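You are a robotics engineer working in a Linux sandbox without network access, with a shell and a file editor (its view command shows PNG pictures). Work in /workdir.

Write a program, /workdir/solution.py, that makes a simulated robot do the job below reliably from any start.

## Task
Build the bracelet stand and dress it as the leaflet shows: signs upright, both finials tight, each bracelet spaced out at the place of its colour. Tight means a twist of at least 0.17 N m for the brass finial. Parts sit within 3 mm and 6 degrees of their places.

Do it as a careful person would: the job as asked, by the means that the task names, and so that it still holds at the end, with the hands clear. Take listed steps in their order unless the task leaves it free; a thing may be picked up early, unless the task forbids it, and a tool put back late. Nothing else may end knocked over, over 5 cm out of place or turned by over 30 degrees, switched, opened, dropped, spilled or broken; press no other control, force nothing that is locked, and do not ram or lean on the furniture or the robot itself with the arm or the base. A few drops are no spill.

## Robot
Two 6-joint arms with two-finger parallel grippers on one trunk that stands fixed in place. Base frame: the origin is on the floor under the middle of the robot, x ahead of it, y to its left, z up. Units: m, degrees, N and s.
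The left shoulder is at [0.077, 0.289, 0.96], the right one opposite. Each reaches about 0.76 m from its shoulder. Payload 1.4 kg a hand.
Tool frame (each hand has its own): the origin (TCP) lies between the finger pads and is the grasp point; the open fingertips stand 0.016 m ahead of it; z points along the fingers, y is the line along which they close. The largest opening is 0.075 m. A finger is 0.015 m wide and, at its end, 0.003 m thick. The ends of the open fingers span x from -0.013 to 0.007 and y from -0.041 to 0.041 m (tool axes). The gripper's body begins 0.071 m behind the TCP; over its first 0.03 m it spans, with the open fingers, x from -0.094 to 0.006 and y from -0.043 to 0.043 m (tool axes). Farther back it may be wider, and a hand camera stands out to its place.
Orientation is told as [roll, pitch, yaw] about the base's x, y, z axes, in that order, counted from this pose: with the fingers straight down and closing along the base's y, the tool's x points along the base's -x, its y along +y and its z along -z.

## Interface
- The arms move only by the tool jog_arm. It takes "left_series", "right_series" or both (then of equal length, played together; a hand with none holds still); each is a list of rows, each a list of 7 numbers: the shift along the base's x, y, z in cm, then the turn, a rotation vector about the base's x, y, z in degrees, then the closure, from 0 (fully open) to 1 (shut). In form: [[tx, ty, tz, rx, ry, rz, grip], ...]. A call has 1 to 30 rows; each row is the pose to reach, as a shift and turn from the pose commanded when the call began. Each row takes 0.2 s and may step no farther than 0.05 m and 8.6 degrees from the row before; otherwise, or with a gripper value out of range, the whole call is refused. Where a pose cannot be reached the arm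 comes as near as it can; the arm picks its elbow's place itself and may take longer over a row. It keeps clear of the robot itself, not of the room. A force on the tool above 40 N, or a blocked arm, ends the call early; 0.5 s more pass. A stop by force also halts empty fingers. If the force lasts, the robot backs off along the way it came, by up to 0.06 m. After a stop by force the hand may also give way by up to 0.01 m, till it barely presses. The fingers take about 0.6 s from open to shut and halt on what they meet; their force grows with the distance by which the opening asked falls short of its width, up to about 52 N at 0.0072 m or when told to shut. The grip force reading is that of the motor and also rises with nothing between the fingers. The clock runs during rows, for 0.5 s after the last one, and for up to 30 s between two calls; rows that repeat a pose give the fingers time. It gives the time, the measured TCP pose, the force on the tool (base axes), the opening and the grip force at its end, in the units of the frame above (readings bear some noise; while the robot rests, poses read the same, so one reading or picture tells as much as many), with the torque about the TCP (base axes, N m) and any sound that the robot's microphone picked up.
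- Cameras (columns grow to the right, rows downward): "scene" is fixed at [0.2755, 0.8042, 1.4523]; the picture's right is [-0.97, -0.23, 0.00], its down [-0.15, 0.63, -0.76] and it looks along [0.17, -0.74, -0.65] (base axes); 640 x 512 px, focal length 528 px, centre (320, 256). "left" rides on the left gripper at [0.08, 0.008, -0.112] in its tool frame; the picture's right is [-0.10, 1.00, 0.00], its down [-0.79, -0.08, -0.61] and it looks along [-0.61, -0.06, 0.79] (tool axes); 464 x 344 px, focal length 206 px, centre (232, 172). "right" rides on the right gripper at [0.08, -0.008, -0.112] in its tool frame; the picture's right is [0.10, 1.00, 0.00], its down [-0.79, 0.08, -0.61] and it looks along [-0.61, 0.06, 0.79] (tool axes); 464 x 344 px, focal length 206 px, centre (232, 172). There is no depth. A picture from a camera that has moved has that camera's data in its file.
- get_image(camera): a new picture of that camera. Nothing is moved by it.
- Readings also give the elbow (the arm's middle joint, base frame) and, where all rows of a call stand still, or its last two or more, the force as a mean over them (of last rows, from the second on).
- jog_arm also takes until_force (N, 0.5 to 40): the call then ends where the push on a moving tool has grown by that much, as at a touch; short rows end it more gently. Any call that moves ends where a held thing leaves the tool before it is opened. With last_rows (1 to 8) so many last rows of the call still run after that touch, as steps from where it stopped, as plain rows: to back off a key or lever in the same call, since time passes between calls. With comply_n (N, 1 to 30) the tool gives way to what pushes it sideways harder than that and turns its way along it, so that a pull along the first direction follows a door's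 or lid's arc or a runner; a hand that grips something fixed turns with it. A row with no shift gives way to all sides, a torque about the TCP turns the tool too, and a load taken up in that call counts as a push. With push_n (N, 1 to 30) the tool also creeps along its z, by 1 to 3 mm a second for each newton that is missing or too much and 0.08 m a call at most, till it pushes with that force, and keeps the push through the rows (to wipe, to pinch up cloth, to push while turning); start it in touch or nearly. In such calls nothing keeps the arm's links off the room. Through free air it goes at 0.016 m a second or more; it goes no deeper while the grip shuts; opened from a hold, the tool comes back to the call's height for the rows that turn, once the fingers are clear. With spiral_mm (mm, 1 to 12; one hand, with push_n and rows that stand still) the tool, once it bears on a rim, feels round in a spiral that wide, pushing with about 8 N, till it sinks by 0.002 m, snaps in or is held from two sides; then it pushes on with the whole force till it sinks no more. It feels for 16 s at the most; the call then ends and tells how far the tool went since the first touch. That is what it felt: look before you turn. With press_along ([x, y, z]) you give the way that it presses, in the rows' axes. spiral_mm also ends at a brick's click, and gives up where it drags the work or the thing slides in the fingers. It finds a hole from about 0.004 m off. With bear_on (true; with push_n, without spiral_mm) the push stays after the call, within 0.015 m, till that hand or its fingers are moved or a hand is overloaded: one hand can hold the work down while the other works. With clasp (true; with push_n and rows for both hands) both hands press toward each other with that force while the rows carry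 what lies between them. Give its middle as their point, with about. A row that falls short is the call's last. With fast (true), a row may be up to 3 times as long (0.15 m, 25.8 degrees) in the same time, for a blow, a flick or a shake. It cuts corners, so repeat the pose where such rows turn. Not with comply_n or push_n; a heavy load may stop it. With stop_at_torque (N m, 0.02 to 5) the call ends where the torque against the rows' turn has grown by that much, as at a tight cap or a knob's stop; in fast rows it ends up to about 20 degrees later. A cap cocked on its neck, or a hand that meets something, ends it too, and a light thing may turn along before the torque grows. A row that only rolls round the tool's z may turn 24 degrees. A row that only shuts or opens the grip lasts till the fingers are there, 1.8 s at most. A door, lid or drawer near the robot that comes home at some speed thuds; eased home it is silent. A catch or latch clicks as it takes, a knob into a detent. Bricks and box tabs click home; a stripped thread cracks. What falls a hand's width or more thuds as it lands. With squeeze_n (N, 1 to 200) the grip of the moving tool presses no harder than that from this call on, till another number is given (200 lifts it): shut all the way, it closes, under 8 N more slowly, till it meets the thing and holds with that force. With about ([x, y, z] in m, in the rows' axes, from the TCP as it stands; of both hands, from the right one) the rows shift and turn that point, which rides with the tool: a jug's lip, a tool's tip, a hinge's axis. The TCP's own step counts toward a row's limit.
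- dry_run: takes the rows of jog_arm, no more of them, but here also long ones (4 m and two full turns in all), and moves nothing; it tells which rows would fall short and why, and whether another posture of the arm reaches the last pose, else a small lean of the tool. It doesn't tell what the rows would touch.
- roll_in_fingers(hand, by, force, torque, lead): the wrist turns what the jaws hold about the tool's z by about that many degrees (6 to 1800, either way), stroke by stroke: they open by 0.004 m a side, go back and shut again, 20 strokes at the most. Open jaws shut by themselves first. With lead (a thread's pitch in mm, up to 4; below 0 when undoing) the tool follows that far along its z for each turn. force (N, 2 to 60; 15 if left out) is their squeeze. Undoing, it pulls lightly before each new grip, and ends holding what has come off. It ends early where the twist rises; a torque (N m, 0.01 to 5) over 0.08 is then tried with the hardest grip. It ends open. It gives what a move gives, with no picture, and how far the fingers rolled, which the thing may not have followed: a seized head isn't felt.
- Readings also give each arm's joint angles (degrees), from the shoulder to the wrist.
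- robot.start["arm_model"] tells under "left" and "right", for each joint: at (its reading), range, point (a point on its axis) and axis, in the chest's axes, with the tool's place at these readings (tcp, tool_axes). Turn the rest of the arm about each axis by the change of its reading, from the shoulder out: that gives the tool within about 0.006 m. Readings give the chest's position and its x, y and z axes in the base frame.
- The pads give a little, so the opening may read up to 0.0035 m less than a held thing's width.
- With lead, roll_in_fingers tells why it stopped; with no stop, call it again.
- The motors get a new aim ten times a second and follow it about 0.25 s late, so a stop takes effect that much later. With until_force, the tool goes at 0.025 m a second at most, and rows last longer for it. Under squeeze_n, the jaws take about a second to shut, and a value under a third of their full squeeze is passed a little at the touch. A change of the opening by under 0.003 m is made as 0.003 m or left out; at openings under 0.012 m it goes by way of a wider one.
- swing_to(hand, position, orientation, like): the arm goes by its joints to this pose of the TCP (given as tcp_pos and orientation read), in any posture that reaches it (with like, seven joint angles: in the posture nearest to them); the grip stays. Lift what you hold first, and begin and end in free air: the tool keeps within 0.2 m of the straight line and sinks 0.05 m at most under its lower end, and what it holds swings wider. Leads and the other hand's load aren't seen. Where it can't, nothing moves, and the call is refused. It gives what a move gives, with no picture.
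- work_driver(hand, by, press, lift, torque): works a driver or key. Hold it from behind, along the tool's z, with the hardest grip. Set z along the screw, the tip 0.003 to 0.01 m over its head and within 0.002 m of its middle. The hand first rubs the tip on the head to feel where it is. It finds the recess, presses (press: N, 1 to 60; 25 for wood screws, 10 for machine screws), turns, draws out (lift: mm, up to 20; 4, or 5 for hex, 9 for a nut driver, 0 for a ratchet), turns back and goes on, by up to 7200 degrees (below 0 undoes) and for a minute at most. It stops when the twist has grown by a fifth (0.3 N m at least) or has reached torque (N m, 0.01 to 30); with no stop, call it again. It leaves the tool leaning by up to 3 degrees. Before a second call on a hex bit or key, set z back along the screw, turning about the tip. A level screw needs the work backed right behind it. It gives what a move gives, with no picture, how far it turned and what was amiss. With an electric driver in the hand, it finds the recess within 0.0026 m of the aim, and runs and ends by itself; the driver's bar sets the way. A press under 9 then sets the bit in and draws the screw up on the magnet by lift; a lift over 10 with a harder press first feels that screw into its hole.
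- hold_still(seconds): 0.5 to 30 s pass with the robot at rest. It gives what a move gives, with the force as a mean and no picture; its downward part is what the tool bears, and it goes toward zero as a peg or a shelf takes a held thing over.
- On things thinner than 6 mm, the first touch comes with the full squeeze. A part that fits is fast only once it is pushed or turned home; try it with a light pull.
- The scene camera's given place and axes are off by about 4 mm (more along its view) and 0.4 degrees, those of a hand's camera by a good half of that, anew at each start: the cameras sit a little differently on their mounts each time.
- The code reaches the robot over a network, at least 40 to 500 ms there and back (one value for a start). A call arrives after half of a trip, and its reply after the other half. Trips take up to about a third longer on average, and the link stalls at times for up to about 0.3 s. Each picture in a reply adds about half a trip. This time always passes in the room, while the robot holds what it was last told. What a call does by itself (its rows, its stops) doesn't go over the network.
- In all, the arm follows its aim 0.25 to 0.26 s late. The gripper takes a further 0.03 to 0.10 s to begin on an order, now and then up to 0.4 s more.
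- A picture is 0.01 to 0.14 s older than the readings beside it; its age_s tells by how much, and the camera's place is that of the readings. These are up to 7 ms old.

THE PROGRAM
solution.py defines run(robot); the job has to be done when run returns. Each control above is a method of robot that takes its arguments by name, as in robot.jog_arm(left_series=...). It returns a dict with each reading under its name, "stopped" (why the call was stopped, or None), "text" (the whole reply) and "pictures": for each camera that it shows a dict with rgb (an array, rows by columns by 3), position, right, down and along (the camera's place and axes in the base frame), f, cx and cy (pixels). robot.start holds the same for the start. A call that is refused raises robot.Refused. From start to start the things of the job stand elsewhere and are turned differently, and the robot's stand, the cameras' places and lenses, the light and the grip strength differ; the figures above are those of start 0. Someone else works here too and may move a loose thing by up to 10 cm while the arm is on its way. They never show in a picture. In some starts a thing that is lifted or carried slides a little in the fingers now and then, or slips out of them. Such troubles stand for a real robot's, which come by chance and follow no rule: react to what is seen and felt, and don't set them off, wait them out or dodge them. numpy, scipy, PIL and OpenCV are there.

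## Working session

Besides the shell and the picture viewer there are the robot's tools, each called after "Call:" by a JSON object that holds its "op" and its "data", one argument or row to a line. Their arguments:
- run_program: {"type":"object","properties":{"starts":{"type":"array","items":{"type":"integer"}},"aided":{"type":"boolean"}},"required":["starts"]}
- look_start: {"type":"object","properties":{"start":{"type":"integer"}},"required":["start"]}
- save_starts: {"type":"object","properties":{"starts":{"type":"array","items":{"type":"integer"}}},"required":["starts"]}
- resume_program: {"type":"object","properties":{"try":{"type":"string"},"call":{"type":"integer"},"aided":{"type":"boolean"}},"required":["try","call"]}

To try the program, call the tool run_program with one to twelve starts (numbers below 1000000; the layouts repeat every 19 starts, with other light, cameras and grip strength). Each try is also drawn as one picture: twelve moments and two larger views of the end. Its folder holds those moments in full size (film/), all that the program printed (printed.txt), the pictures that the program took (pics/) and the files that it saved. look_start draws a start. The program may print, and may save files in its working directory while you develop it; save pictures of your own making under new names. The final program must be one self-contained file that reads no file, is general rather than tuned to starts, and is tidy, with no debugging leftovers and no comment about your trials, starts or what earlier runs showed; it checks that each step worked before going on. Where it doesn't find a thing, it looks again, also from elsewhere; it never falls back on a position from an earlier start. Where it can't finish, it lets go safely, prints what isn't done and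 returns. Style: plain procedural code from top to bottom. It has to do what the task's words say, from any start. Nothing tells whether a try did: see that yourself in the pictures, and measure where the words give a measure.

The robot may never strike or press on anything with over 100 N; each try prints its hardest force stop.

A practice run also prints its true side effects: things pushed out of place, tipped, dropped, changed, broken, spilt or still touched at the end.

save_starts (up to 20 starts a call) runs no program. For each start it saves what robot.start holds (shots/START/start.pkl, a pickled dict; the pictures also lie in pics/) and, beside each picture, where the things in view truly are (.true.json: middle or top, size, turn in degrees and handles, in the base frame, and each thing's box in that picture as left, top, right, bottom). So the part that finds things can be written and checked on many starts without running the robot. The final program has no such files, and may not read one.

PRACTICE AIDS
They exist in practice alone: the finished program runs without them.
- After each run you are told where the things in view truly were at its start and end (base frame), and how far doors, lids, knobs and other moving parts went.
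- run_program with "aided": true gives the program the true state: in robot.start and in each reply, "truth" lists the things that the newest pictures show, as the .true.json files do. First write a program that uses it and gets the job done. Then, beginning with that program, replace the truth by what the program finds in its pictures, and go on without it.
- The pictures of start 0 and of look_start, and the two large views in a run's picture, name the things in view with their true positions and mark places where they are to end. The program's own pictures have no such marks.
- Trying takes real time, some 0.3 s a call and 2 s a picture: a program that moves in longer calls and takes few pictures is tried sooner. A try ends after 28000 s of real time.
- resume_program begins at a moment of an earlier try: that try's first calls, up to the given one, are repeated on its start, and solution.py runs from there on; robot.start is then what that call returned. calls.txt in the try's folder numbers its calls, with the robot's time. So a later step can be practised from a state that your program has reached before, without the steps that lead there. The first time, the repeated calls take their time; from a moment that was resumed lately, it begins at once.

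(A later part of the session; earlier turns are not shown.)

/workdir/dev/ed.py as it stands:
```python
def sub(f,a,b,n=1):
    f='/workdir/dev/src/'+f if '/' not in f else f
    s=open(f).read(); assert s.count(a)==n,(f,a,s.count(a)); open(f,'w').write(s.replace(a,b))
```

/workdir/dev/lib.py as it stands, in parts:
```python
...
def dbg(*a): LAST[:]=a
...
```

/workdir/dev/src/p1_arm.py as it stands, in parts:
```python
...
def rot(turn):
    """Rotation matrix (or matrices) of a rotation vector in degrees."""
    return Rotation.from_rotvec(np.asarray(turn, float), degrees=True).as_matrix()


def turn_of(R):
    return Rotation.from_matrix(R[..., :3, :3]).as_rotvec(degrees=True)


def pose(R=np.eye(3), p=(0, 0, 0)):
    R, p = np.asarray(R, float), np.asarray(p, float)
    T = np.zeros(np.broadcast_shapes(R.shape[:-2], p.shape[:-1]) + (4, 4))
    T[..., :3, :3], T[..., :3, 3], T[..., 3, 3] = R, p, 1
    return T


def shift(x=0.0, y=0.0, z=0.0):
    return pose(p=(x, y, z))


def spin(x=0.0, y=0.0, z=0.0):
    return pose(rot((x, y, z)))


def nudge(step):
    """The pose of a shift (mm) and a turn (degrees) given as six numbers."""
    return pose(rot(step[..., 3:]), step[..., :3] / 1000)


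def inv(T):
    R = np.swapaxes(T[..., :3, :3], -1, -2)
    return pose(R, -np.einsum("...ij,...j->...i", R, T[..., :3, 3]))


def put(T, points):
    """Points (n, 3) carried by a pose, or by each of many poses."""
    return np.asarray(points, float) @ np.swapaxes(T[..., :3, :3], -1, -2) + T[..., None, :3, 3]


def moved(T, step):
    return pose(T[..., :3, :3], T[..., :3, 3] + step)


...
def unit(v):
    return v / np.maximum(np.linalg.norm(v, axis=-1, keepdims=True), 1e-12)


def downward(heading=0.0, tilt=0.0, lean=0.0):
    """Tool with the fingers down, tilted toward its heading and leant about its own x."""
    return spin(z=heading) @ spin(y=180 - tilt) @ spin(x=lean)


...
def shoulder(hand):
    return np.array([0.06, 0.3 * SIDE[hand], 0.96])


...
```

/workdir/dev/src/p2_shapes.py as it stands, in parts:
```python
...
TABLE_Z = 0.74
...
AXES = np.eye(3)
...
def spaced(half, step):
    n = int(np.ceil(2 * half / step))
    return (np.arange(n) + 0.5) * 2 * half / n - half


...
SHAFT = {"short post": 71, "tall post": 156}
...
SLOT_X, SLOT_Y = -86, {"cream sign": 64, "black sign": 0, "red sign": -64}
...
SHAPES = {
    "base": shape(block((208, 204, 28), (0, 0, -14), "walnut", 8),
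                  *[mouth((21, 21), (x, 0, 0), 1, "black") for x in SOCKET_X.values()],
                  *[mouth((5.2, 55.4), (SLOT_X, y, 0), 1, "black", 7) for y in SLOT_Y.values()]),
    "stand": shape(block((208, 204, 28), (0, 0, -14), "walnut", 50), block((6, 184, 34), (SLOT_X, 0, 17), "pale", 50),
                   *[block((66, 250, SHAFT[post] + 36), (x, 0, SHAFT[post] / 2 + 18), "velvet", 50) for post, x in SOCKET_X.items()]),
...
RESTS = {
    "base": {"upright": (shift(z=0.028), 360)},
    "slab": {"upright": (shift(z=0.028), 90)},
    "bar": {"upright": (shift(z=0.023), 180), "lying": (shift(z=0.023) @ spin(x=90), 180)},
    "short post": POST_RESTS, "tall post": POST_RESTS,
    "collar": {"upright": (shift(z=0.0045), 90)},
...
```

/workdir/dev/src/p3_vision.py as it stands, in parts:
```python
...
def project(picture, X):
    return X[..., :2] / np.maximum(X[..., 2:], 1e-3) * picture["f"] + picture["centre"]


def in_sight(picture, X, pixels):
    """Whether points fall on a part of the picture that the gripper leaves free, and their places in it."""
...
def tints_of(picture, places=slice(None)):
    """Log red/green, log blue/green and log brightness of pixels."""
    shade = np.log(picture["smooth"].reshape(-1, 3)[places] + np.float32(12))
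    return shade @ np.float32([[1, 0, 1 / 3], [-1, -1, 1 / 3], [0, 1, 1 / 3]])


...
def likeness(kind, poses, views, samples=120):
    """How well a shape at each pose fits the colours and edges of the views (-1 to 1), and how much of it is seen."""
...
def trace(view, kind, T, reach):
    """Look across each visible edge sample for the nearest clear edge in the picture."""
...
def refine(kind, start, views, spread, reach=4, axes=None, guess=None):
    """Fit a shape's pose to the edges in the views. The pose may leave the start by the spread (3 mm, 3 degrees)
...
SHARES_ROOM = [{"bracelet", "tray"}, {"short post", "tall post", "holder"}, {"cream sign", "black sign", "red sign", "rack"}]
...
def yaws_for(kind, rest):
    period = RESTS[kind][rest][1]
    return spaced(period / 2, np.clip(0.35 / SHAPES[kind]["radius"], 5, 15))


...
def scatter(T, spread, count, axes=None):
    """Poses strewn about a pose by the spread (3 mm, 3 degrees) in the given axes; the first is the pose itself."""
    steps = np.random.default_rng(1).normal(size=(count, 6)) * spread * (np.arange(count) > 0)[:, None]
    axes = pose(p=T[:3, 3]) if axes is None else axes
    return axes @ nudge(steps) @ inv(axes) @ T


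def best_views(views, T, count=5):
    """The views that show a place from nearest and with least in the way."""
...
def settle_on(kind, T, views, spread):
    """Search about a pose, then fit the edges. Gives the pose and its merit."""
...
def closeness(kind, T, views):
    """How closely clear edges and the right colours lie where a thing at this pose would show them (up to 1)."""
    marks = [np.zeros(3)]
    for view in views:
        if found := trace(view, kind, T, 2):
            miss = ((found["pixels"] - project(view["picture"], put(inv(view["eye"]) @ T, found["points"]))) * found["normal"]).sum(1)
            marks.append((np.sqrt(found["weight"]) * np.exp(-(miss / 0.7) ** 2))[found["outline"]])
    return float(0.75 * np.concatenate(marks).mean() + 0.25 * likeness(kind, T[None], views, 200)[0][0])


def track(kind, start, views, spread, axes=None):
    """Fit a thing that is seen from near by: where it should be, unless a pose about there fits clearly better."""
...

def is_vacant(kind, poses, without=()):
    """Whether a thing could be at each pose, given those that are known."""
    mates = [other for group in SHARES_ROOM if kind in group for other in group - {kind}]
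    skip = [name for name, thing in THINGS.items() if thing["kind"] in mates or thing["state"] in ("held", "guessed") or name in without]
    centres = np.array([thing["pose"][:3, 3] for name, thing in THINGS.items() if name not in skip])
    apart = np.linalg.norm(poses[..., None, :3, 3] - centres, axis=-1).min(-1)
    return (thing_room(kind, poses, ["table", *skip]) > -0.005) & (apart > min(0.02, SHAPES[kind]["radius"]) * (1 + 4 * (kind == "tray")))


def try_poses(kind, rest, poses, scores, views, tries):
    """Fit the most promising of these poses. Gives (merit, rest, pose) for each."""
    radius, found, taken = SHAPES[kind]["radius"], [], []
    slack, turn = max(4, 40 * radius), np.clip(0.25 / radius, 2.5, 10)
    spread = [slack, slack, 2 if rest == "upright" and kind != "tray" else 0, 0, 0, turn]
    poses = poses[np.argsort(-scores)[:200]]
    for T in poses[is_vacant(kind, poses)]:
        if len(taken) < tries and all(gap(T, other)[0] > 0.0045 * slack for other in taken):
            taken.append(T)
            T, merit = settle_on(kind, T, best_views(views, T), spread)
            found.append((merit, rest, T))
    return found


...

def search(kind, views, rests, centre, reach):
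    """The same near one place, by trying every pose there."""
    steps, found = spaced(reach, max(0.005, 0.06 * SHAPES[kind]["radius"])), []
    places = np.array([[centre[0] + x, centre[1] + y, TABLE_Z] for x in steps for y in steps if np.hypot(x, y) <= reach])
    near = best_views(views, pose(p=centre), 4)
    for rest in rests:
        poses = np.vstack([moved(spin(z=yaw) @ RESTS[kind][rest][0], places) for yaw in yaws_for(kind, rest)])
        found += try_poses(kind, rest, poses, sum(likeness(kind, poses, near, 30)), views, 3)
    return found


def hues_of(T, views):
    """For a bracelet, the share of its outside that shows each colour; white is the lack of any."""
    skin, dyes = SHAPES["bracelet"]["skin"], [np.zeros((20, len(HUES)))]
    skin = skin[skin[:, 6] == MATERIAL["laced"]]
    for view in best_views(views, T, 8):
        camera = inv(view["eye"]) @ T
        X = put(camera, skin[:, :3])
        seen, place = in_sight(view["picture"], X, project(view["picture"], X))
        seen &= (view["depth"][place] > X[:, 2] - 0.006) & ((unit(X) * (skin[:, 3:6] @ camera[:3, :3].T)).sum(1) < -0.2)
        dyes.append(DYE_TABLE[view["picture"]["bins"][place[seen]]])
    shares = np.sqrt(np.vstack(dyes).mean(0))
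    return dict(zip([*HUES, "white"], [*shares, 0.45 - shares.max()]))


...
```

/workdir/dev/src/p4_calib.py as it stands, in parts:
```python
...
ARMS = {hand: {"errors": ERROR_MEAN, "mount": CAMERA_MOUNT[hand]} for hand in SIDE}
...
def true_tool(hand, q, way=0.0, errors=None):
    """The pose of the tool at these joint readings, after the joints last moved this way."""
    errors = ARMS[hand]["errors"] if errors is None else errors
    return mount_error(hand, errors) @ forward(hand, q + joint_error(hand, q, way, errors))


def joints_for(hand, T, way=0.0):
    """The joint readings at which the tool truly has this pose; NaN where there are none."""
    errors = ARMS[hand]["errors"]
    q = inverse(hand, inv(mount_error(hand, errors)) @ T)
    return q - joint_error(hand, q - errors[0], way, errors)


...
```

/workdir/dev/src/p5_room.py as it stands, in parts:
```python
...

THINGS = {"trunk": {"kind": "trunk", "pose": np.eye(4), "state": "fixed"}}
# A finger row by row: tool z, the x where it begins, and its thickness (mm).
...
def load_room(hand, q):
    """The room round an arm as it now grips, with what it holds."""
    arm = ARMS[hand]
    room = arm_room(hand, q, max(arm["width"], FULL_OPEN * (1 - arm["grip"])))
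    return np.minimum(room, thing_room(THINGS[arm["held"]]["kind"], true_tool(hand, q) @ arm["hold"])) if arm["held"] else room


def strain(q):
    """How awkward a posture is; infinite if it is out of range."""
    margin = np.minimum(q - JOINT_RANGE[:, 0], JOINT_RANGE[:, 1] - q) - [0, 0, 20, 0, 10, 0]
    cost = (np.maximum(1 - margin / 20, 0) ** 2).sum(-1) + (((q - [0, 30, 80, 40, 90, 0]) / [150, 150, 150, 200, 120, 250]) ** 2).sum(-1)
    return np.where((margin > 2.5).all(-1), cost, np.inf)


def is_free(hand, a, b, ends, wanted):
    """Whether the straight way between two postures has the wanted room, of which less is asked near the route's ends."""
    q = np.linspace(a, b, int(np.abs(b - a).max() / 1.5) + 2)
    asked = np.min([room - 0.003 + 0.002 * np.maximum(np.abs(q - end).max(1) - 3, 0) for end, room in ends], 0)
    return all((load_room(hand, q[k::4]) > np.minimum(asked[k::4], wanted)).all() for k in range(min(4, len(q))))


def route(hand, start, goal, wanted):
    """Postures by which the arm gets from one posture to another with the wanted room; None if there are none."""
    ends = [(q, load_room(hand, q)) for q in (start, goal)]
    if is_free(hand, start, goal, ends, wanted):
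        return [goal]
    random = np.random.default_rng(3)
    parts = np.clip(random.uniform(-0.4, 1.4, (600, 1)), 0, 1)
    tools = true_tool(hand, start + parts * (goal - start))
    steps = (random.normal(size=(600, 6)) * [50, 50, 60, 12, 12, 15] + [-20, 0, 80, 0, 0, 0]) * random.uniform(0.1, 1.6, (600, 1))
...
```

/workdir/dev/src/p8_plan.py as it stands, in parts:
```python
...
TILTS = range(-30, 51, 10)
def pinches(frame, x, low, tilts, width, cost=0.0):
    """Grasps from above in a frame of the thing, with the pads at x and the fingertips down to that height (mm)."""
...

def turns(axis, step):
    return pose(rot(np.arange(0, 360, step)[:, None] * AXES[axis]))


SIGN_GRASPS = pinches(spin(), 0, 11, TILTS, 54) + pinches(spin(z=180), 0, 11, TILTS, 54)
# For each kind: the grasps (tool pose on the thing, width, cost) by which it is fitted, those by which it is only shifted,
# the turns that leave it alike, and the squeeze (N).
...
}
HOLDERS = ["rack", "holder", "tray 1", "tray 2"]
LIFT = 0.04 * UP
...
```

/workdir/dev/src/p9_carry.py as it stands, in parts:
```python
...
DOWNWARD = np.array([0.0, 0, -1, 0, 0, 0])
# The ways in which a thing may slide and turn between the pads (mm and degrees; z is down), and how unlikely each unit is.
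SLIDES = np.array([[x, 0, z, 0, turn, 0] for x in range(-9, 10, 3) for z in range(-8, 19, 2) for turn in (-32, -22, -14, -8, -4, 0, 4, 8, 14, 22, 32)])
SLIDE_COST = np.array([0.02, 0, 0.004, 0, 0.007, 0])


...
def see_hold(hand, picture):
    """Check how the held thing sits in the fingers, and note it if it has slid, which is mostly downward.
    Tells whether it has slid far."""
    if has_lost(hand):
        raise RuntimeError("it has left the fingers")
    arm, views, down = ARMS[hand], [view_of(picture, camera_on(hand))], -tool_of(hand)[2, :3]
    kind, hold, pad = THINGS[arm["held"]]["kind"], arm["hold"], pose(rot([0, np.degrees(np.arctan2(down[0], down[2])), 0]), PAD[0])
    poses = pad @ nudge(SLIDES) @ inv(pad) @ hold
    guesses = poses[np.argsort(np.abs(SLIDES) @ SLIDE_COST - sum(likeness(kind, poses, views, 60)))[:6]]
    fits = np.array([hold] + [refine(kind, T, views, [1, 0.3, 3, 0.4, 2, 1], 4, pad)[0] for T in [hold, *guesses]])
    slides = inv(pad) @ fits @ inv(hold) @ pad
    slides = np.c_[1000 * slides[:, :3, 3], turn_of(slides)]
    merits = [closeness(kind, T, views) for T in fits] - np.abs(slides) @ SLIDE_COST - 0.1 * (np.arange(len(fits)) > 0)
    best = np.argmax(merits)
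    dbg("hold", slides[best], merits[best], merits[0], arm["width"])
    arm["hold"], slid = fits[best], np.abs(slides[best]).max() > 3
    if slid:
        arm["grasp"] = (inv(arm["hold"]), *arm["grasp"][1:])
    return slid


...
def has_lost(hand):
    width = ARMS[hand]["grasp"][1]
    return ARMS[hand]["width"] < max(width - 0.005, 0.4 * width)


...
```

```bash
cd /workdir/dev; export OMP_NUM_THREADS=1 OPENBLAS_NUM_THREADS=1; rm -rf /tmp/src_bak9; cp -r src /tmp/src_bak9; cat > e1.py <<'E'
from ed import sub
# vision
sub('p3_vision.py','''    """How closely clear edges and the right colours lie where a thing at this pose would show them (up to 1)."""
    marks = [np.zeros(3)]
    for view in views:
        if found := trace(view, kind, T, 2):
            miss = ((found["pixels"] - project(view["picture"], put(inv(view["eye"]) @ T, found["points"]))) * found["normal"]).sum(1)
            marks.append((np.sqrt(found["weight"]) * np.exp(-(miss / 0.7) ** 2))[found["outline"]])
    return float(0.75 * np.concatenate(marks).mean() + 0.25 * likeness(kind, T[None], views, 200)[0][0])
''','''    """How closely clear edges and the right colours lie where a thing at this pose would show them (up to 1).
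    Edges that run across the picture count as much as those that run up it."""
    marks, counts = np.zeros(2), np.ones(2)
    for view in views:
        if found := trace(view, kind, T, 2):
            miss = ((found["pixels"] - project(view["picture"], put(inv(view["eye"]) @ T, found["points"]))) * found["normal"]).sum(1)
            shares = found["outline"][:, None] * found["normal"] ** 2
            marks, counts = marks + (np.sqrt(found["weight"]) * np.exp(-(miss / 0.7) ** 2)) @ shares, counts + shares.sum(0)
    return float(0.75 * (marks / counts).mean() + 0.25 * likeness(kind, T[None], views, 200)[0][0])
''')
sub('p9_carry.py','''    """Check how the held thing sits in the fingers, and note it if it has slid, which is mostly downward.
    Tells whether it has slid far."""''','''    """Check how the held thing sits in the fingers, and note it if it has slid, which is mostly downward."""''')
sub('p9_carry.py','''    poses = pad @ nudge(SLIDES) @ inv(pad) @ hold
    guesses = poses[np.argsort(np.abs(SLIDES) @ SLIDE_COST - sum(likeness(kind, poses, views, 60)))[:6]]
    fits = np.array([hold] + [refine(kind, T, views, [1, 0.3, 3, 0.4, 2, 1], 4, pad)[0] for T in [hold, *guesses]])
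    slides = inv(pad) @ fits @ inv(hold) @ pad
    slides = np.c_[1000 * slides[:, :3, 3], turn_of(slides)]
    merits = [closeness(kind, T, views) for T in fits] - np.abs(slides) @ SLIDE_COST - 0.1 * (np.arange(len(fits)) > 0)
    best = np.argmax(merits)
    dbg("hold", slides[best], merits[best], merits[0], arm["width"])
    arm["hold"], slid = fits[best], np.abs(slides[best]).max() > 3
    if slid:
        arm["grasp"] = (inv(arm["hold"]), *arm["grasp"][1:])
    return slid
''','''    costs = np.array([0.025, 0, 0.004, 0, 0.006 + 0.006 * (0.03 / SHAPES[kind]["radius"]) ** 2, 0])
    likely = np.argsort(np.abs(SLIDES) @ costs - sum(likeness(kind, pad @ nudge(SLIDES) @ inv(pad) @ hold, views, 60)))
    guesses = pad @ nudge(np.vstack([np.arange(0, 17, 4)[:, None] * np.eye(6)[2], SLIDES[likely[:4]]])) @ inv(pad) @ hold
    fits = np.array([hold] + [refine(kind, T, views, [1, 0.3, 2.5, 0.4, 1.5, 1], 4, pad)[0] for T in guesses])
    slides = inv(pad) @ fits @ inv(hold) @ pad
    slides = np.c_[1000 * slides[:, :3, 3], turn_of(slides)]
    merits = [closeness(kind, T, views) for T in fits] - np.abs(slides) @ costs - np.minimum(np.arange(len(fits)), 2) * 0.07
    best = np.argmax(merits)
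    dbg("hold", slides[best], merits[best], merits[0], arm["width"])
    arm["hold"] = fits[best]
    if slides[best, 2] > 4 or abs(slides[best, 4]) > 6:
        arm["grasp"] = (inv(arm["hold"]), *arm["grasp"][1:])
''')
sub('p9_carry.py','''(mm and degrees; z is down), and how unlikely each unit is.
SLIDES = np.array([[x, 0, z, 0, turn, 0] for x in range(-9, 10, 3) for z in range(-8, 19, 2) for turn in (-32, -22, -14, -8, -4, 0, 4, 8, 14, 22, 32)])
SLIDE_COST = np.array([0.02, 0, 0.004, 0, 0.007, 0])
''','''(mm and degrees; z is down).
SLIDES = np.array([[x, 0, z, 0, turn, 0] for x in range(-9, 10, 3) for z in range(-4, 19, 2) for turn in (-32, -22, -14, -8, -4, 0, 4, 8, 14, 22, 32)])
''')
sub('p9_carry.py','''    width = ARMS[hand]["grasp"][1]
    return ARMS[hand]["width"] < max(width - 0.005, 0.4 * width)
''','''    return ARMS[hand]["width"] < 0.0012
''')
E
python e1.py; python hold1.py "[(54,5),(53,1),(54,9),(54,12),(54,3),(54,17)]" 2>&1 | tail -70
```

```text
5  98 black sign   0.55>0.55  3.5/4 4.0/3 4.0/0 2.1/4 9.8/0
5  99 black sign   0.59>0.77 [-0.3  0.  -0.6] 0.3/0 0.9/0 1.1/0 2.1/6 2.1/5
5 104 red sign     0.59>0.76 [-0.3  0.4 -0.6] 0.3/0 1.2/0 0.2/0 2.4/1 2.9/1
5 105 red sign     0.66>0.78 [ 0.  -0.3  0.6] 0.2/0 2.0/4 1.1/0 2.6/4 2.6/1
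5 110 cream sign   0.43>0.56 [-0.  -0.3 -0.4] 0.7/0 1.0/1 1.5/0 2.9/1 1.2/0
5 111 cream sign   0.68>0.68  1.3/0 0.3/0 0.4/0 1.5/0 2.1/1
5 116 tall post    0.60>0.69 [-0.   0.4 -0.3] 11.6/0 0.6/0 11.2/0 4.2/7 8.4/0
5 117 tall post    0.59>0.70 [ 0.1  0.4 -0.3] 3.6/0 4.0/1 0.0/0 9.3/11 1.8/1
5 122 short post   0.42>0.68 [-0.1 -2.1 -0.3] 0.7/0 11.1/6 1.5/1 8.7/2 1.5/1
5 123 short post   0.42>0.63 [-0.3 -0.6 -0.9] 4.7/4 11.8/3 12.1/0 13.5/16 1.9/0
5 128 collar 2     0.48>0.63 [ 0.  -0.6  0.1] 0.3/0 4.0/12 1.6/4 2.2/2 2.2/0
5 129 collar 2     0.61>0.61  0.1/0 1.6/0 0.1/0 4.5/12 4.9/8
5 134 collar 1     0.60>0.81 [-0.6 -0.2  0.2] 0.3/0 0.2/0 0.1/0 4.1/10 1.3/0
5 135 collar 1     0.76>0.76  1.3/0 0.3/1 0.6/0 4.6/22 1.3/0
5 141 collar 1     0.62>0.84 [-0.2 -0.3 -0.1] 0.2/0 2.2/1 0.0/0 0.2/0 0.1/0
5 142 collar 1     0.70>0.70  0.6/0 1.8/4 1.0/0 5.2/10 4.8/1
5 153 bar 1        0.56>0.56  3.6/1 0.5/0 1.8/0 3.0/1 0.6/0
5 154 bar 1        0.56>0.56  1.1/0 0.6/1 2.4/0 1.2/0 3.8/1
5 159 bar 2        0.32>0.59 [-0.3 -0.5 -0.1] 1.0/0 1.7/2 0.5/0 0.5/2 1.8/0
5 160 bar 2        0.59>0.59  0.5/0 0.7/0 0.6/0 0.4/0 2.3/0
5 165 finial 2     0.50>0.50  1.8/0 5.2/30 0.2/0 1.4/3 1.7/0
5 173 finial 2     0.22>0.43 [ 0.1 -3.9 -0.1] 2.6/0 3.2/7 3.4/0 4.3/7 1.6/0
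5 174 finial 2     0.25>0.25  7.2/0 5.4/2 6.7/0 3.6/14 9.0/0
1   0 finial 2     0.53>0.53  0.4/0 0.5/3 1.9/0 0.3/7 6.6/0
1   1 finial 2     0.51>0.51  0.4/0 2.6/8 0.4/0 0.8/6 3.8/0
1   9 finial 1     0.28>0.54 [-0.3 -1.4  0. ] 0.7/0 1.5/6 0.4/0 2.2/1 4.3/0
1  10 finial 1     0.53>0.53  0.8/0 0.9/2 1.0/0 2.1/3 1.5/0
1  16 yellow brace 0.37>0.54 [-0.  -1.4 -0. ] 5.2/0 0.2/0 0.5/0 8.6/24 3.7/1
1  17 yellow brace 0.39>0.39  0.2/0 1.9/0 2.0/0 8.7/9 1.2/0
9  73 black sign   0.22>0.61 [-2.9  2.8 -3.7] 3.2/1 0.5/0 5.9/0 0.9/0 0.1/0
9  74 black sign   0.44>0.44  1.7/0 12.0/2 0.7/0 7.9/7 10.1/8
9  79 red sign     0.44>0.53 [ 0.2 -0.  -0. ] 4.0/0 1.9/1 0.4/1 0.2/1 0.3/1
9  80 red sign     0.43>0.53 [0.1 0.3 0.2] 1.8/0 9.7/5 2.6/0 0.4/1 2.4/0
9  85 cream sign   0.13>0.62 [ 0.2 15.7  3.2] 1.0/1 1.1/0 0.8/0 0.1/0 10.0/1
9  86 cream sign   0.18>0.69 [ 0.8 15.   0.9] 0.0/0 0.2/0 0.1/0 4.7/6 5.0/1
12  64 bar 2        0.37>0.49 [-0.5  0.   0.4] 3.5/0 0.6/1 1.3/0 8.9/11 2.8/0
12  67 purple brace 0.35>0.63 [-1.  -0.7  0.1] 3.0/1 6.7/9 2.5/1 2.3/1 2.0/1
3  64 bar 1        0.49>0.68 [0.3 0.6 0.4] 0.4/0 0.4/0 1.3/0 2.2/1 3.5/1
3  67 bar 2        0.48>0.67 [-0.5 -0.3  0. ] 1.6/0 1.3/0 0.3/0 1.1/1 5.8/3
3  70 purple brace 0.42>0.57 [-0.9  0.1 -0.2] 2.1/1 2.4/1 1.3/0 1.3/1 0.3/0
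```

```bash
cd /workdir/dev; export OMP_NUM_THREADS=1 OPENBLAS_NUM_THREADS=1; cp src/p3_vision.py /tmp/p3.py; python - <<'E'
from ed import sub
sub('p3_vision.py','''shares = found["outline"][:, None] * found["normal"] ** 2''','''shares = found["normal"] ** 2''')
E
python hold1.py "[(54,5),(53,1),(54,9)]" 2>&1 | tail -70; grep -h CHECK /workdir/runs/054_start*/printed.txt /workdir/runs/053*/printed.txt
```

```text
5  98 black sign   0.55>0.55  3.5/4 4.0/3 2.0/0 2.1/4 9.8/0
5  99 black sign   0.59>0.74 [-0.3  0.  -0.6] 0.3/0 0.9/0 1.1/0 2.1/6 2.1/5
5 104 red sign     0.58>0.73 [-0.3  0.4 -0.6] 0.3/0 1.2/0 0.2/0 2.4/1 2.9/1
5 105 red sign     0.65>0.74 [ 0.  -0.3  0.6] 0.2/0 2.2/1 1.1/0 1.1/0 2.6/1
5 110 cream sign   0.40>0.50 [-0.  -0.3 -0.4] 0.7/0 4.3/3 1.5/0 2.9/1 1.2/0
5 111 cream sign   0.61>0.61  1.3/0 0.3/0 0.4/0 1.5/0 2.1/1
5 116 tall post    0.58>0.66 [-0.   0.4 -0.3] 11.6/0 0.6/0 11.2/0 11.5/8 8.4/0
5 117 tall post    0.57>0.66 [ 0.1  0.4 -0.3] 3.6/0 4.0/1 10.6/0 9.3/11 1.8/1
5 122 short post   0.41>0.63 [-0.1 -2.1 -0.3] 8.7/0 11.1/6 1.5/1 8.7/2 11.3/0
5 123 short post   0.41>0.59 [-0.3 -0.6 -0.9] 6.8/0 11.8/3 12.1/0 6.9/15 6.7/0
5 128 collar 2     0.35>0.46 [ 0.  -0.6  0.1] 2.7/8 4.0/12 2.7/8 3.7/10 3.4/8
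5 129 collar 2     0.46>0.46  2.9/8 1.6/0 3.0/8 4.5/12 3.1/8
5 134 collar 1     0.48>0.62 [-0.6 -0.2  0.2] 0.3/0 0.2/0 0.1/0 4.1/10 1.3/0
5 135 collar 1     0.59>0.59  1.7/0 0.3/1 0.6/0 4.6/22 1.3/0
5 141 collar 1     0.51>0.61 [-0.2 -0.3 -0.1] 0.2/0 2.2/1 0.0/0 0.2/0 0.1/0
5 142 collar 1     0.52>0.52  0.6/0 1.8/4 1.0/0 4.2/10 4.8/1
5 153 bar 1        0.56>0.56  3.6/1 0.5/0 1.8/0 3.0/1 0.6/0
5 154 bar 1        0.52>0.52  1.1/0 0.6/1 2.4/0 1.2/0 3.8/1
5 159 bar 2        0.31>0.55 [-0.3 -0.5 -0.1] 1.0/0 1.7/2 0.5/0 0.5/2 1.8/0
5 160 bar 2        0.56>0.56  0.5/0 0.7/0 0.6/0 0.5/0 2.3/0
5 165 finial 2     0.45>0.45  1.8/0 5.2/30 0.2/0 1.4/3 1.7/0
5 173 finial 2     0.23>0.40 [ 0.1 -3.9 -0.1] 2.6/0 3.2/7 3.4/0 4.3/7 1.6/0
5 174 finial 2     0.24>0.24  7.2/0 5.4/2 6.7/0 3.6/14 9.0/0
1   0 finial 2     0.48>0.48  0.4/0 0.5/3 1.6/0 4.3/7 8.2/0
1   1 finial 2     0.45>0.45  0.4/0 2.6/8 0.4/0 0.8/6 3.8/0
1   9 finial 1     0.27>0.48 [-0.3 -1.4  0. ] 0.7/0 1.5/6 0.4/0 2.2/1 4.3/0
1  10 finial 1     0.47>0.47  0.8/0 0.9/2 1.0/0 1.0/3 1.9/0
1  16 yellow brace 0.34>0.55 [ 0.2  1.3 -0.1] 4.3/1 4.1/9 6.1/0 8.2/24 5.6/0
1  17 yellow brace 0.33>0.33  0.2/0 1.9/0 2.0/0 8.7/9 1.2/0
9  73 black sign   0.22>0.58 [-2.9  2.8 -3.7] 3.2/1 0.5/0 5.9/0 0.9/0 0.1/0
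9  74 black sign   0.41>0.50 [-0.3 -0.  -0.5] 1.7/0 12.0/2 0.6/0 8.9/7 9.3/0
9  79 red sign     0.40>0.48 [ 0.2 -0.  -0. ] 4.0/0 1.9/1 0.4/1 0.2/1 6.6/0
9  80 red sign     0.39>0.49 [0.1 0.3 0.2] 1.8/0 5.6/4 2.6/0 0.9/2 2.4/0
9  85 cream sign   0.13>0.54 [ 0.2 15.7  3.2] 1.0/1 1.1/0 0.8/0 0.1/0 13.4/0
9  86 cream sign   0.18>0.64 [ 0.8 15.   0.9] 0.0/0 0.2/0 0.1/0 4.7/6 5.0/1
  CHECK black sign [0.032 -0.489 -0.515] [0.079 -0.038 -0.051] 0.6928
  CHECK red sign [0.036 -0.625 -0.097] [0.225 -0.041 -0.135] 0.7078
  CHECK cream sign [-0.123 -0.589 -0.050] [0.130 -0.186 0.048] 0.656
  CHECK tall post [0.029 0.286 -0.124] [-0.130 0.132 -0.244] 0.6624
  CHECK short post [0.426 -0.197 0.353] [-0.330 -0.066 -0.103] 0.6834
  CHECK collar 2 [-0.654 0.351 -0.077] [-0.2 0.1 -1.4] 0.7072
  CHECK collar 1 [-0.495 0.283 0.340] [-0.243 -0.107 -0.262] 0.6963
  CHECK bar 1 [0.7 1.1 0.4] [0.047 -0.531 -0.351] 0.7347
  CHECK bar 2 [0.090 0.903 0.167] [0.030 0.312 -0.018] 0.7053
  CHECK black sign [-0.009 0.419 -0.406] [0.024 0.094 -0.085] 0.7208
  CHECK red sign [-0.014 -0.485 -0.137] [-0.168 -0.063 0.525] 0.6768
  CHECK finial 2 [-0.0 -0.3 0.3 -0.0 0.0 -0.0] 0.4989
  CHECK finial 1 [-0.0 0.5 0.3 0.1 -0.1 -0.0] 0.4834
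  CHECK yellow bracelet [-0.2 1.4 -1.4 0.4 0.0 0.2] 0.5211
```

```bash
cd /workdir/dev; cp /tmp/p3.py src/p3_vision.py; cat > e2.py <<'E'
from ed import sub
import re
def between(f,a,b,new):
    f='/workdir/dev/src/'+f; s=open(f).read(); i=s.index(a); j=s.index(b,i) if b else len(s); open(f,'w').write(s[:i]+new+s[j:])

# ---- vision: raised floors, leaning things, the signs' print
sub('p3_vision.py','''    mates = [other for group in SHARES_ROOM if kind in group for other in group - {kind}]
    skip = [name for name, thing in THINGS.items() if thing["kind"] in mates or thing["state"] in ("held", "guessed") or name in without]
''','''    mates = [other for group in SHARES_ROOM if kind in group for other in group - {kind}]
    skip = [name for name, thing in THINGS.items() if thing["kind"] in mates or thing["state"] in ("held", "guessed")] + riders(kind)
''')
sub('p3_vision.py','def is_vacant(kind, poses, without=()):','''def riders(name):
    """The parts that go along when a thing is moved."""
    return [other for other, thing in THINGS.items() if thing["state"] == "placed" and name == "base"]


def is_vacant(kind, poses):''')
sub('p3_vision.py','''    spread = [slack, slack, 2 if rest == "upright" and kind != "tray" else 0, 0, 0, turn]
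''','''    spread = [slack, slack, 2 if rest == "upright" and kind not in ("tray", "base", "finial", "collar") else 0, 0, 0, turn]
''')
between('p3_vision.py','def search(kind','def hues_of','''def floor_at(places):
    """The height of what a thing would lie on at each place."""
    heights = np.full(len(places), TABLE_Z)
    for thing in THINGS.values():
        if thing["kind"] in ("base", "tray", "rack", "holder") and thing["state"] != "guessed":
            half = SHAPES[thing["kind"]]["solids"][1][0]
            over = (np.abs(put(inv(thing["pose"]), places)[:, :2]) < half[:2]).all(1)
            heights[over] = (thing["pose"] @ SHAPES[thing["kind"]]["middle"])[2, 3] + half[2]
    return heights


def search(kind, views, rests, centre, reach):
    """The same near one place, also on top of other things, by trying every pose there."""
    steps, found = spaced(reach, max(0.005, 0.06 * SHAPES[kind]["radius"])), []
    places = np.array([[centre[0] + x, centre[1] + y, TABLE_Z] for x in steps for y in steps if np.hypot(x, y) <= reach])
    places = np.unique(np.vstack([places, np.c_[places[:, :2], floor_at(places)]]), axis=0)
    near = best_views(views, pose(p=centre), 4)
    for rest in rests:
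        resting = RESTS[kind][rest][0]
        resting = moved(resting, (resting @ SHAPES[kind]["middle"])[:3, 3] * [-1, -1, 0])
        poses = np.vstack([moved(spin(z=yaw) @ resting, places) for yaw in yaws_for(kind, rest)])
        found += try_poses(kind, rest, poses, sum(likeness(kind, poses, near, 30)), views, 3)
    return found


def middle_of(kind, T):
    return (T @ SHAPES[kind]["middle"])[..., :3, 3]


def fit_freely(kind, T, views):
    """Search widely about a pose, for a thing that leans on another. Gives the pose and its merit."""
    turn = np.clip(0.9 / SHAPES[kind]["radius"], 7, 28)
    for part in (1, 1, 0.6, 0.35):
        poses = scatter(T, part * np.array([9, 9, 7, turn, turn, turn]), 500, pose(spin(z=100 * part)[:3, :3], middle_of(kind, T)))
        T = poses[np.argmax(sum(likeness(kind, poses, views, 60)))]
    return settle_on(kind, T, views, [2, 2, 2, turn / 5, turn / 5, turn / 5])


def print_up(T, views):
    """A sign's pose, turned in its plane so that its print lies in the upper half."""
    y, z = np.meshgrid(spaced(0.023, 0.001), spaced(0.023, 0.001))
    points, toward = np.c_[np.zeros(y.size), y.ravel(), z.ravel()], np.zeros(3)
    for view in views:
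        X = put(inv(view["eye"]) @ T, points)
        seen, place = in_sight(view["picture"], X, project(view["picture"], X))
        shade = tints_of(view["picture"], place)[:, 2].reshape(y.shape)
        detail = np.abs(shade - cv2.GaussianBlur(shade, (0, 0), 2.5)).ravel()
        toward += (detail - detail.mean()) @ points * (seen & (view["depth"][place] > X[:, 2] - 0.004)).mean() ** 4
    return T @ max(turns(0, 90), key=lambda turn: turn[:3, 2] @ toward)


''')
sub('p8_plan.py','''def turns(axis, step):
    return pose(rot(np.arange(0, 360, step)[:, None] * AXES[axis]))


''','')
sub('p1_arm.py','''def nudge(step):''','''def turns(axis, step):
    """Poses that go once round an axis in steps of that many degrees."""
    return pose(rot(np.arange(0, 360, step)[:, None] * np.eye(3)[axis]))


def nudge(step):''')

# ---- routes
between('p5_room.py','def route(hand',None,'''def shortest_free(hand, nodes, ends, wanted):
    """The shortest free way from the first of these postures to the second by way of the others, or None."""
    lengths = np.linalg.norm((nodes[:, None] - nodes) * [1, 1, 1, 0.6, 0.6, 0.3], axis=-1) + 8
    free = set()
    for _ in range(300):
        before = dijkstra(lengths, indices=1, directed=False, return_predecessors=True)[1]
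        if before[0] < 0:
            break
        way = [0]
        while way[-1] != 1:
            way.append(before[way[-1]])
        for i, j in zip(way, way[1:]):
            if (i, j) not in free and not is_free(hand, nodes[i], nodes[j], ends, wanted):
                lengths[i, j] = lengths[j, i] = np.inf
                break
            free.add((i, j))
        else:
            return list(nodes[way[1:]])
    return None


def route(hand, start, goal, wanted):
    """Postures by which the arm gets from one posture to another with the wanted room; None if there are none.
    Ways that go up or back from both ends are tried first, then ever more detours."""
    ends = [(q, load_room(hand, q)) for q in (start, goal)]
    if is_free(hand, start, goal, ends, wanted):
        return [goal]
    exits = [moved(T, length * unit(way)) for T in true_tool(hand, np.array([start, goal])) for length in (0.03, 0.07, 0.12, 0.18, 0.25)
             for way in (AXES[2], -T[:3, 2], AXES[2] + 0.6 * unit((shoulder(hand) - T[:3, 3]) * [1, 1, 0]))]
    tools = true_tool(hand, start + np.clip(RANDOM.uniform(-0.4, 1.4, (600, 1)), 0, 1) * (goal - start))
    steps = (RANDOM.normal(size=(600, 6)) * [50, 50, 60, 12, 12, 15] + [-20, 0, 80, 0, 0, 0]) * RANDOM.uniform(0.1, 1.6, (600, 1))
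    detours = pose(rot(steps[:, 3:]) @ tools[:, :3, :3], tools[:, :3, 3] + steps[:, :3] / 1000)
    exits, detours = [q[np.isfinite(strain(q))] for q in (joints_for(hand, np.array(exits)), joints_for(hand, detours))]
    detours = detours[load_room(hand, detours) > wanted + 0.003]
    for count in (0, 25, 100):
        if corners := shortest_free(hand, np.vstack([start, goal, exits, detours[:count]]), ends, wanted):
            return corners
    return None
''')
sub('p5_room.py','''THINGS = {"trunk"''','''RANDOM = np.random.default_rng(3)
THINGS = {"trunk"''')

# ---- grasps
between('p8_plan.py','SIGN_GRASPS =','HOLDERS =','''def from_lying(x, low, width):
    """Grasps of a lying thing, at that place along it, with which it can also be held upright."""
    return pinches(spin(y=-90), x, low, (-35, -30), width, 0.3) + pinches(spin(y=90), -x, low, (45, 50), width, 0.3)


def along_lying(x, low, width):
    """Grasps of a lying thing by which it can be shifted or tipped."""
    return [grasp for end in (-1, 1) for grasp in pinches(spin(y=-90 * end), x * end, low, (-20, 0, 20, 35), width)]


# For each kind: the grasps (tool pose on the thing, width, cost) by which it is fitted, those by which it is only shifted,
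# the turns that leave it alike, and the squeeze (N).
HANDLING = {
    **{sign: (pinches(spin(), 0, 4, TILTS, 54) + pinches(spin(), 0, 11, TILTS, 54, 0.3) + from_lying(15, -1.3, 54),
              along_lying(0, -1.3, 54) + [grasp for yaw in (90, -90) for grasp in pinches(spin(y=90) @ spin(z=yaw), 0, -1.3, (0, 25, 45), 54)],
              turns(2, 180), 200) for sign in SLOT_Y},
    **{post: (pinches(spin(), 0, shaft - 18, TILTS, 20) + from_lying(shaft - 14, -8, 20),
              along_lying(0.6 * shaft, -8, 20), turns(2, 90), 200) for post, shaft in SHAFT.items()},
    "collar": (pinches(spin(), 0, -3.3, TILTS, 40) + pinches(spin(), -12, -3.3, (45, 50), 40),
               pinches(spin(y=-90), 0, 0, TILTS, 40) + pinches(spin(y=90), 0, 0, TILTS, 40), turns(2, 90), 200),
    "bar": (pinches(spin(), 0, -6, TILTS, 46),
            [grasp for roll in range(-40, 121, 20) for x in (-70, -34, 34, 70)
             for grasp in pinches(spin(x=roll), x, -10, (0, 25, 45), 44, abs(x) / 30)], turns(2, 180), 200),
    "finial": (pinches(spin(), 0, -9, TILTS, 24) + from_lying(-3, -9, 24),
               along_lying(-3, -9, 24) + pinches(spin(y=180), 0, -5, (-35, -20, 0, 20, 35, 50), 24), turns(2, 15), 200),
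    "bracelet": (pinches(spin(), 0, -8, TILTS, 65) + pinches(spin(y=90), 0, -8.3, (-35, -30, 0, 20, 35, 45, 50), 65),
                 [grasp for yaw in (90, -90) for grasp in pinches(shift(z=0.0305) @ spin(z=yaw), 0, -7, (-20, 0, 20), 19.5, 1)]
                 + [grasp for y in (-0.031, 0.031) for grasp in pinches(shift(y=y) @ spin(y=90), 0, -4, (-30, -15, 0, 20, 40), 3, 1)],
                 np.vstack([turns(0, 15), spin(z=180) @ turns(0, 15)]), 20),
}
''')
E
python e2.py; cat pl8.py | head -40; grep -n "TILTS\|SIGN_GRASPS" src/*.py | cut -c1-120
```

```text
from lib import *
for s in range(19):
    world(s); o='%2d table %.3f '%(s,TABLE[0,0])
    for n in list(SLOT_Y)+POSTS:
        f=stations(n,THINGS[n]['pose'],grasps_of(n,True))
        o+=' | %s (%d,%d) %s'%(n[:5],*THINGS[n]['pose'][:2,3]*1000,''.join('%s%d '%(h[0],TILTS[g%9]*(1) ) if g<9 else '%s~%d '%(h[0],TILTS[g%9]) for h,g in f))
    print(o)
src/p8_plan.py:7:TILTS = range(-30, 51, 10)
src/p8_plan.py:33:    **{sign: (pinches(spin(), 0, 4, TILTS, 54) + pinches(spin(), 0, 11, TILTS, 54, 0.3) + from_lying(1
src/p8_plan.py:36:    **{post: (pinches(spin(), 0, shaft - 18, TILTS, 20) + from_lying(shaft - 14, -8, 20),
src/p8_plan.py:38:    "collar": (pinches(spin(), 0, -3.3, TILTS, 40) + pinches(spin(), -12, -3.3, (45, 50), 40),
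src/p8_plan.py:39:               pinches(spin(y=-90), 0, 0, TILTS, 40) + pinches(spin(y=90), 0, 0, TILTS, 40), turns(2, 
src/p8_plan.py:40:    "bar": (pinches(spin(), 0, -6, TILTS, 46),
src/p8_plan.py:43:    "finial": (pinches(spin(), 0, -9, TILTS, 24) + from_lying(-3, -9, 24),
src/p8_plan.py:45:    "bracelet": (pinches(spin(), 0, -8, TILTS, 65) + pinches(spin(y=90), 0, -8.3, (-35, -30, 0, 20, 35
```

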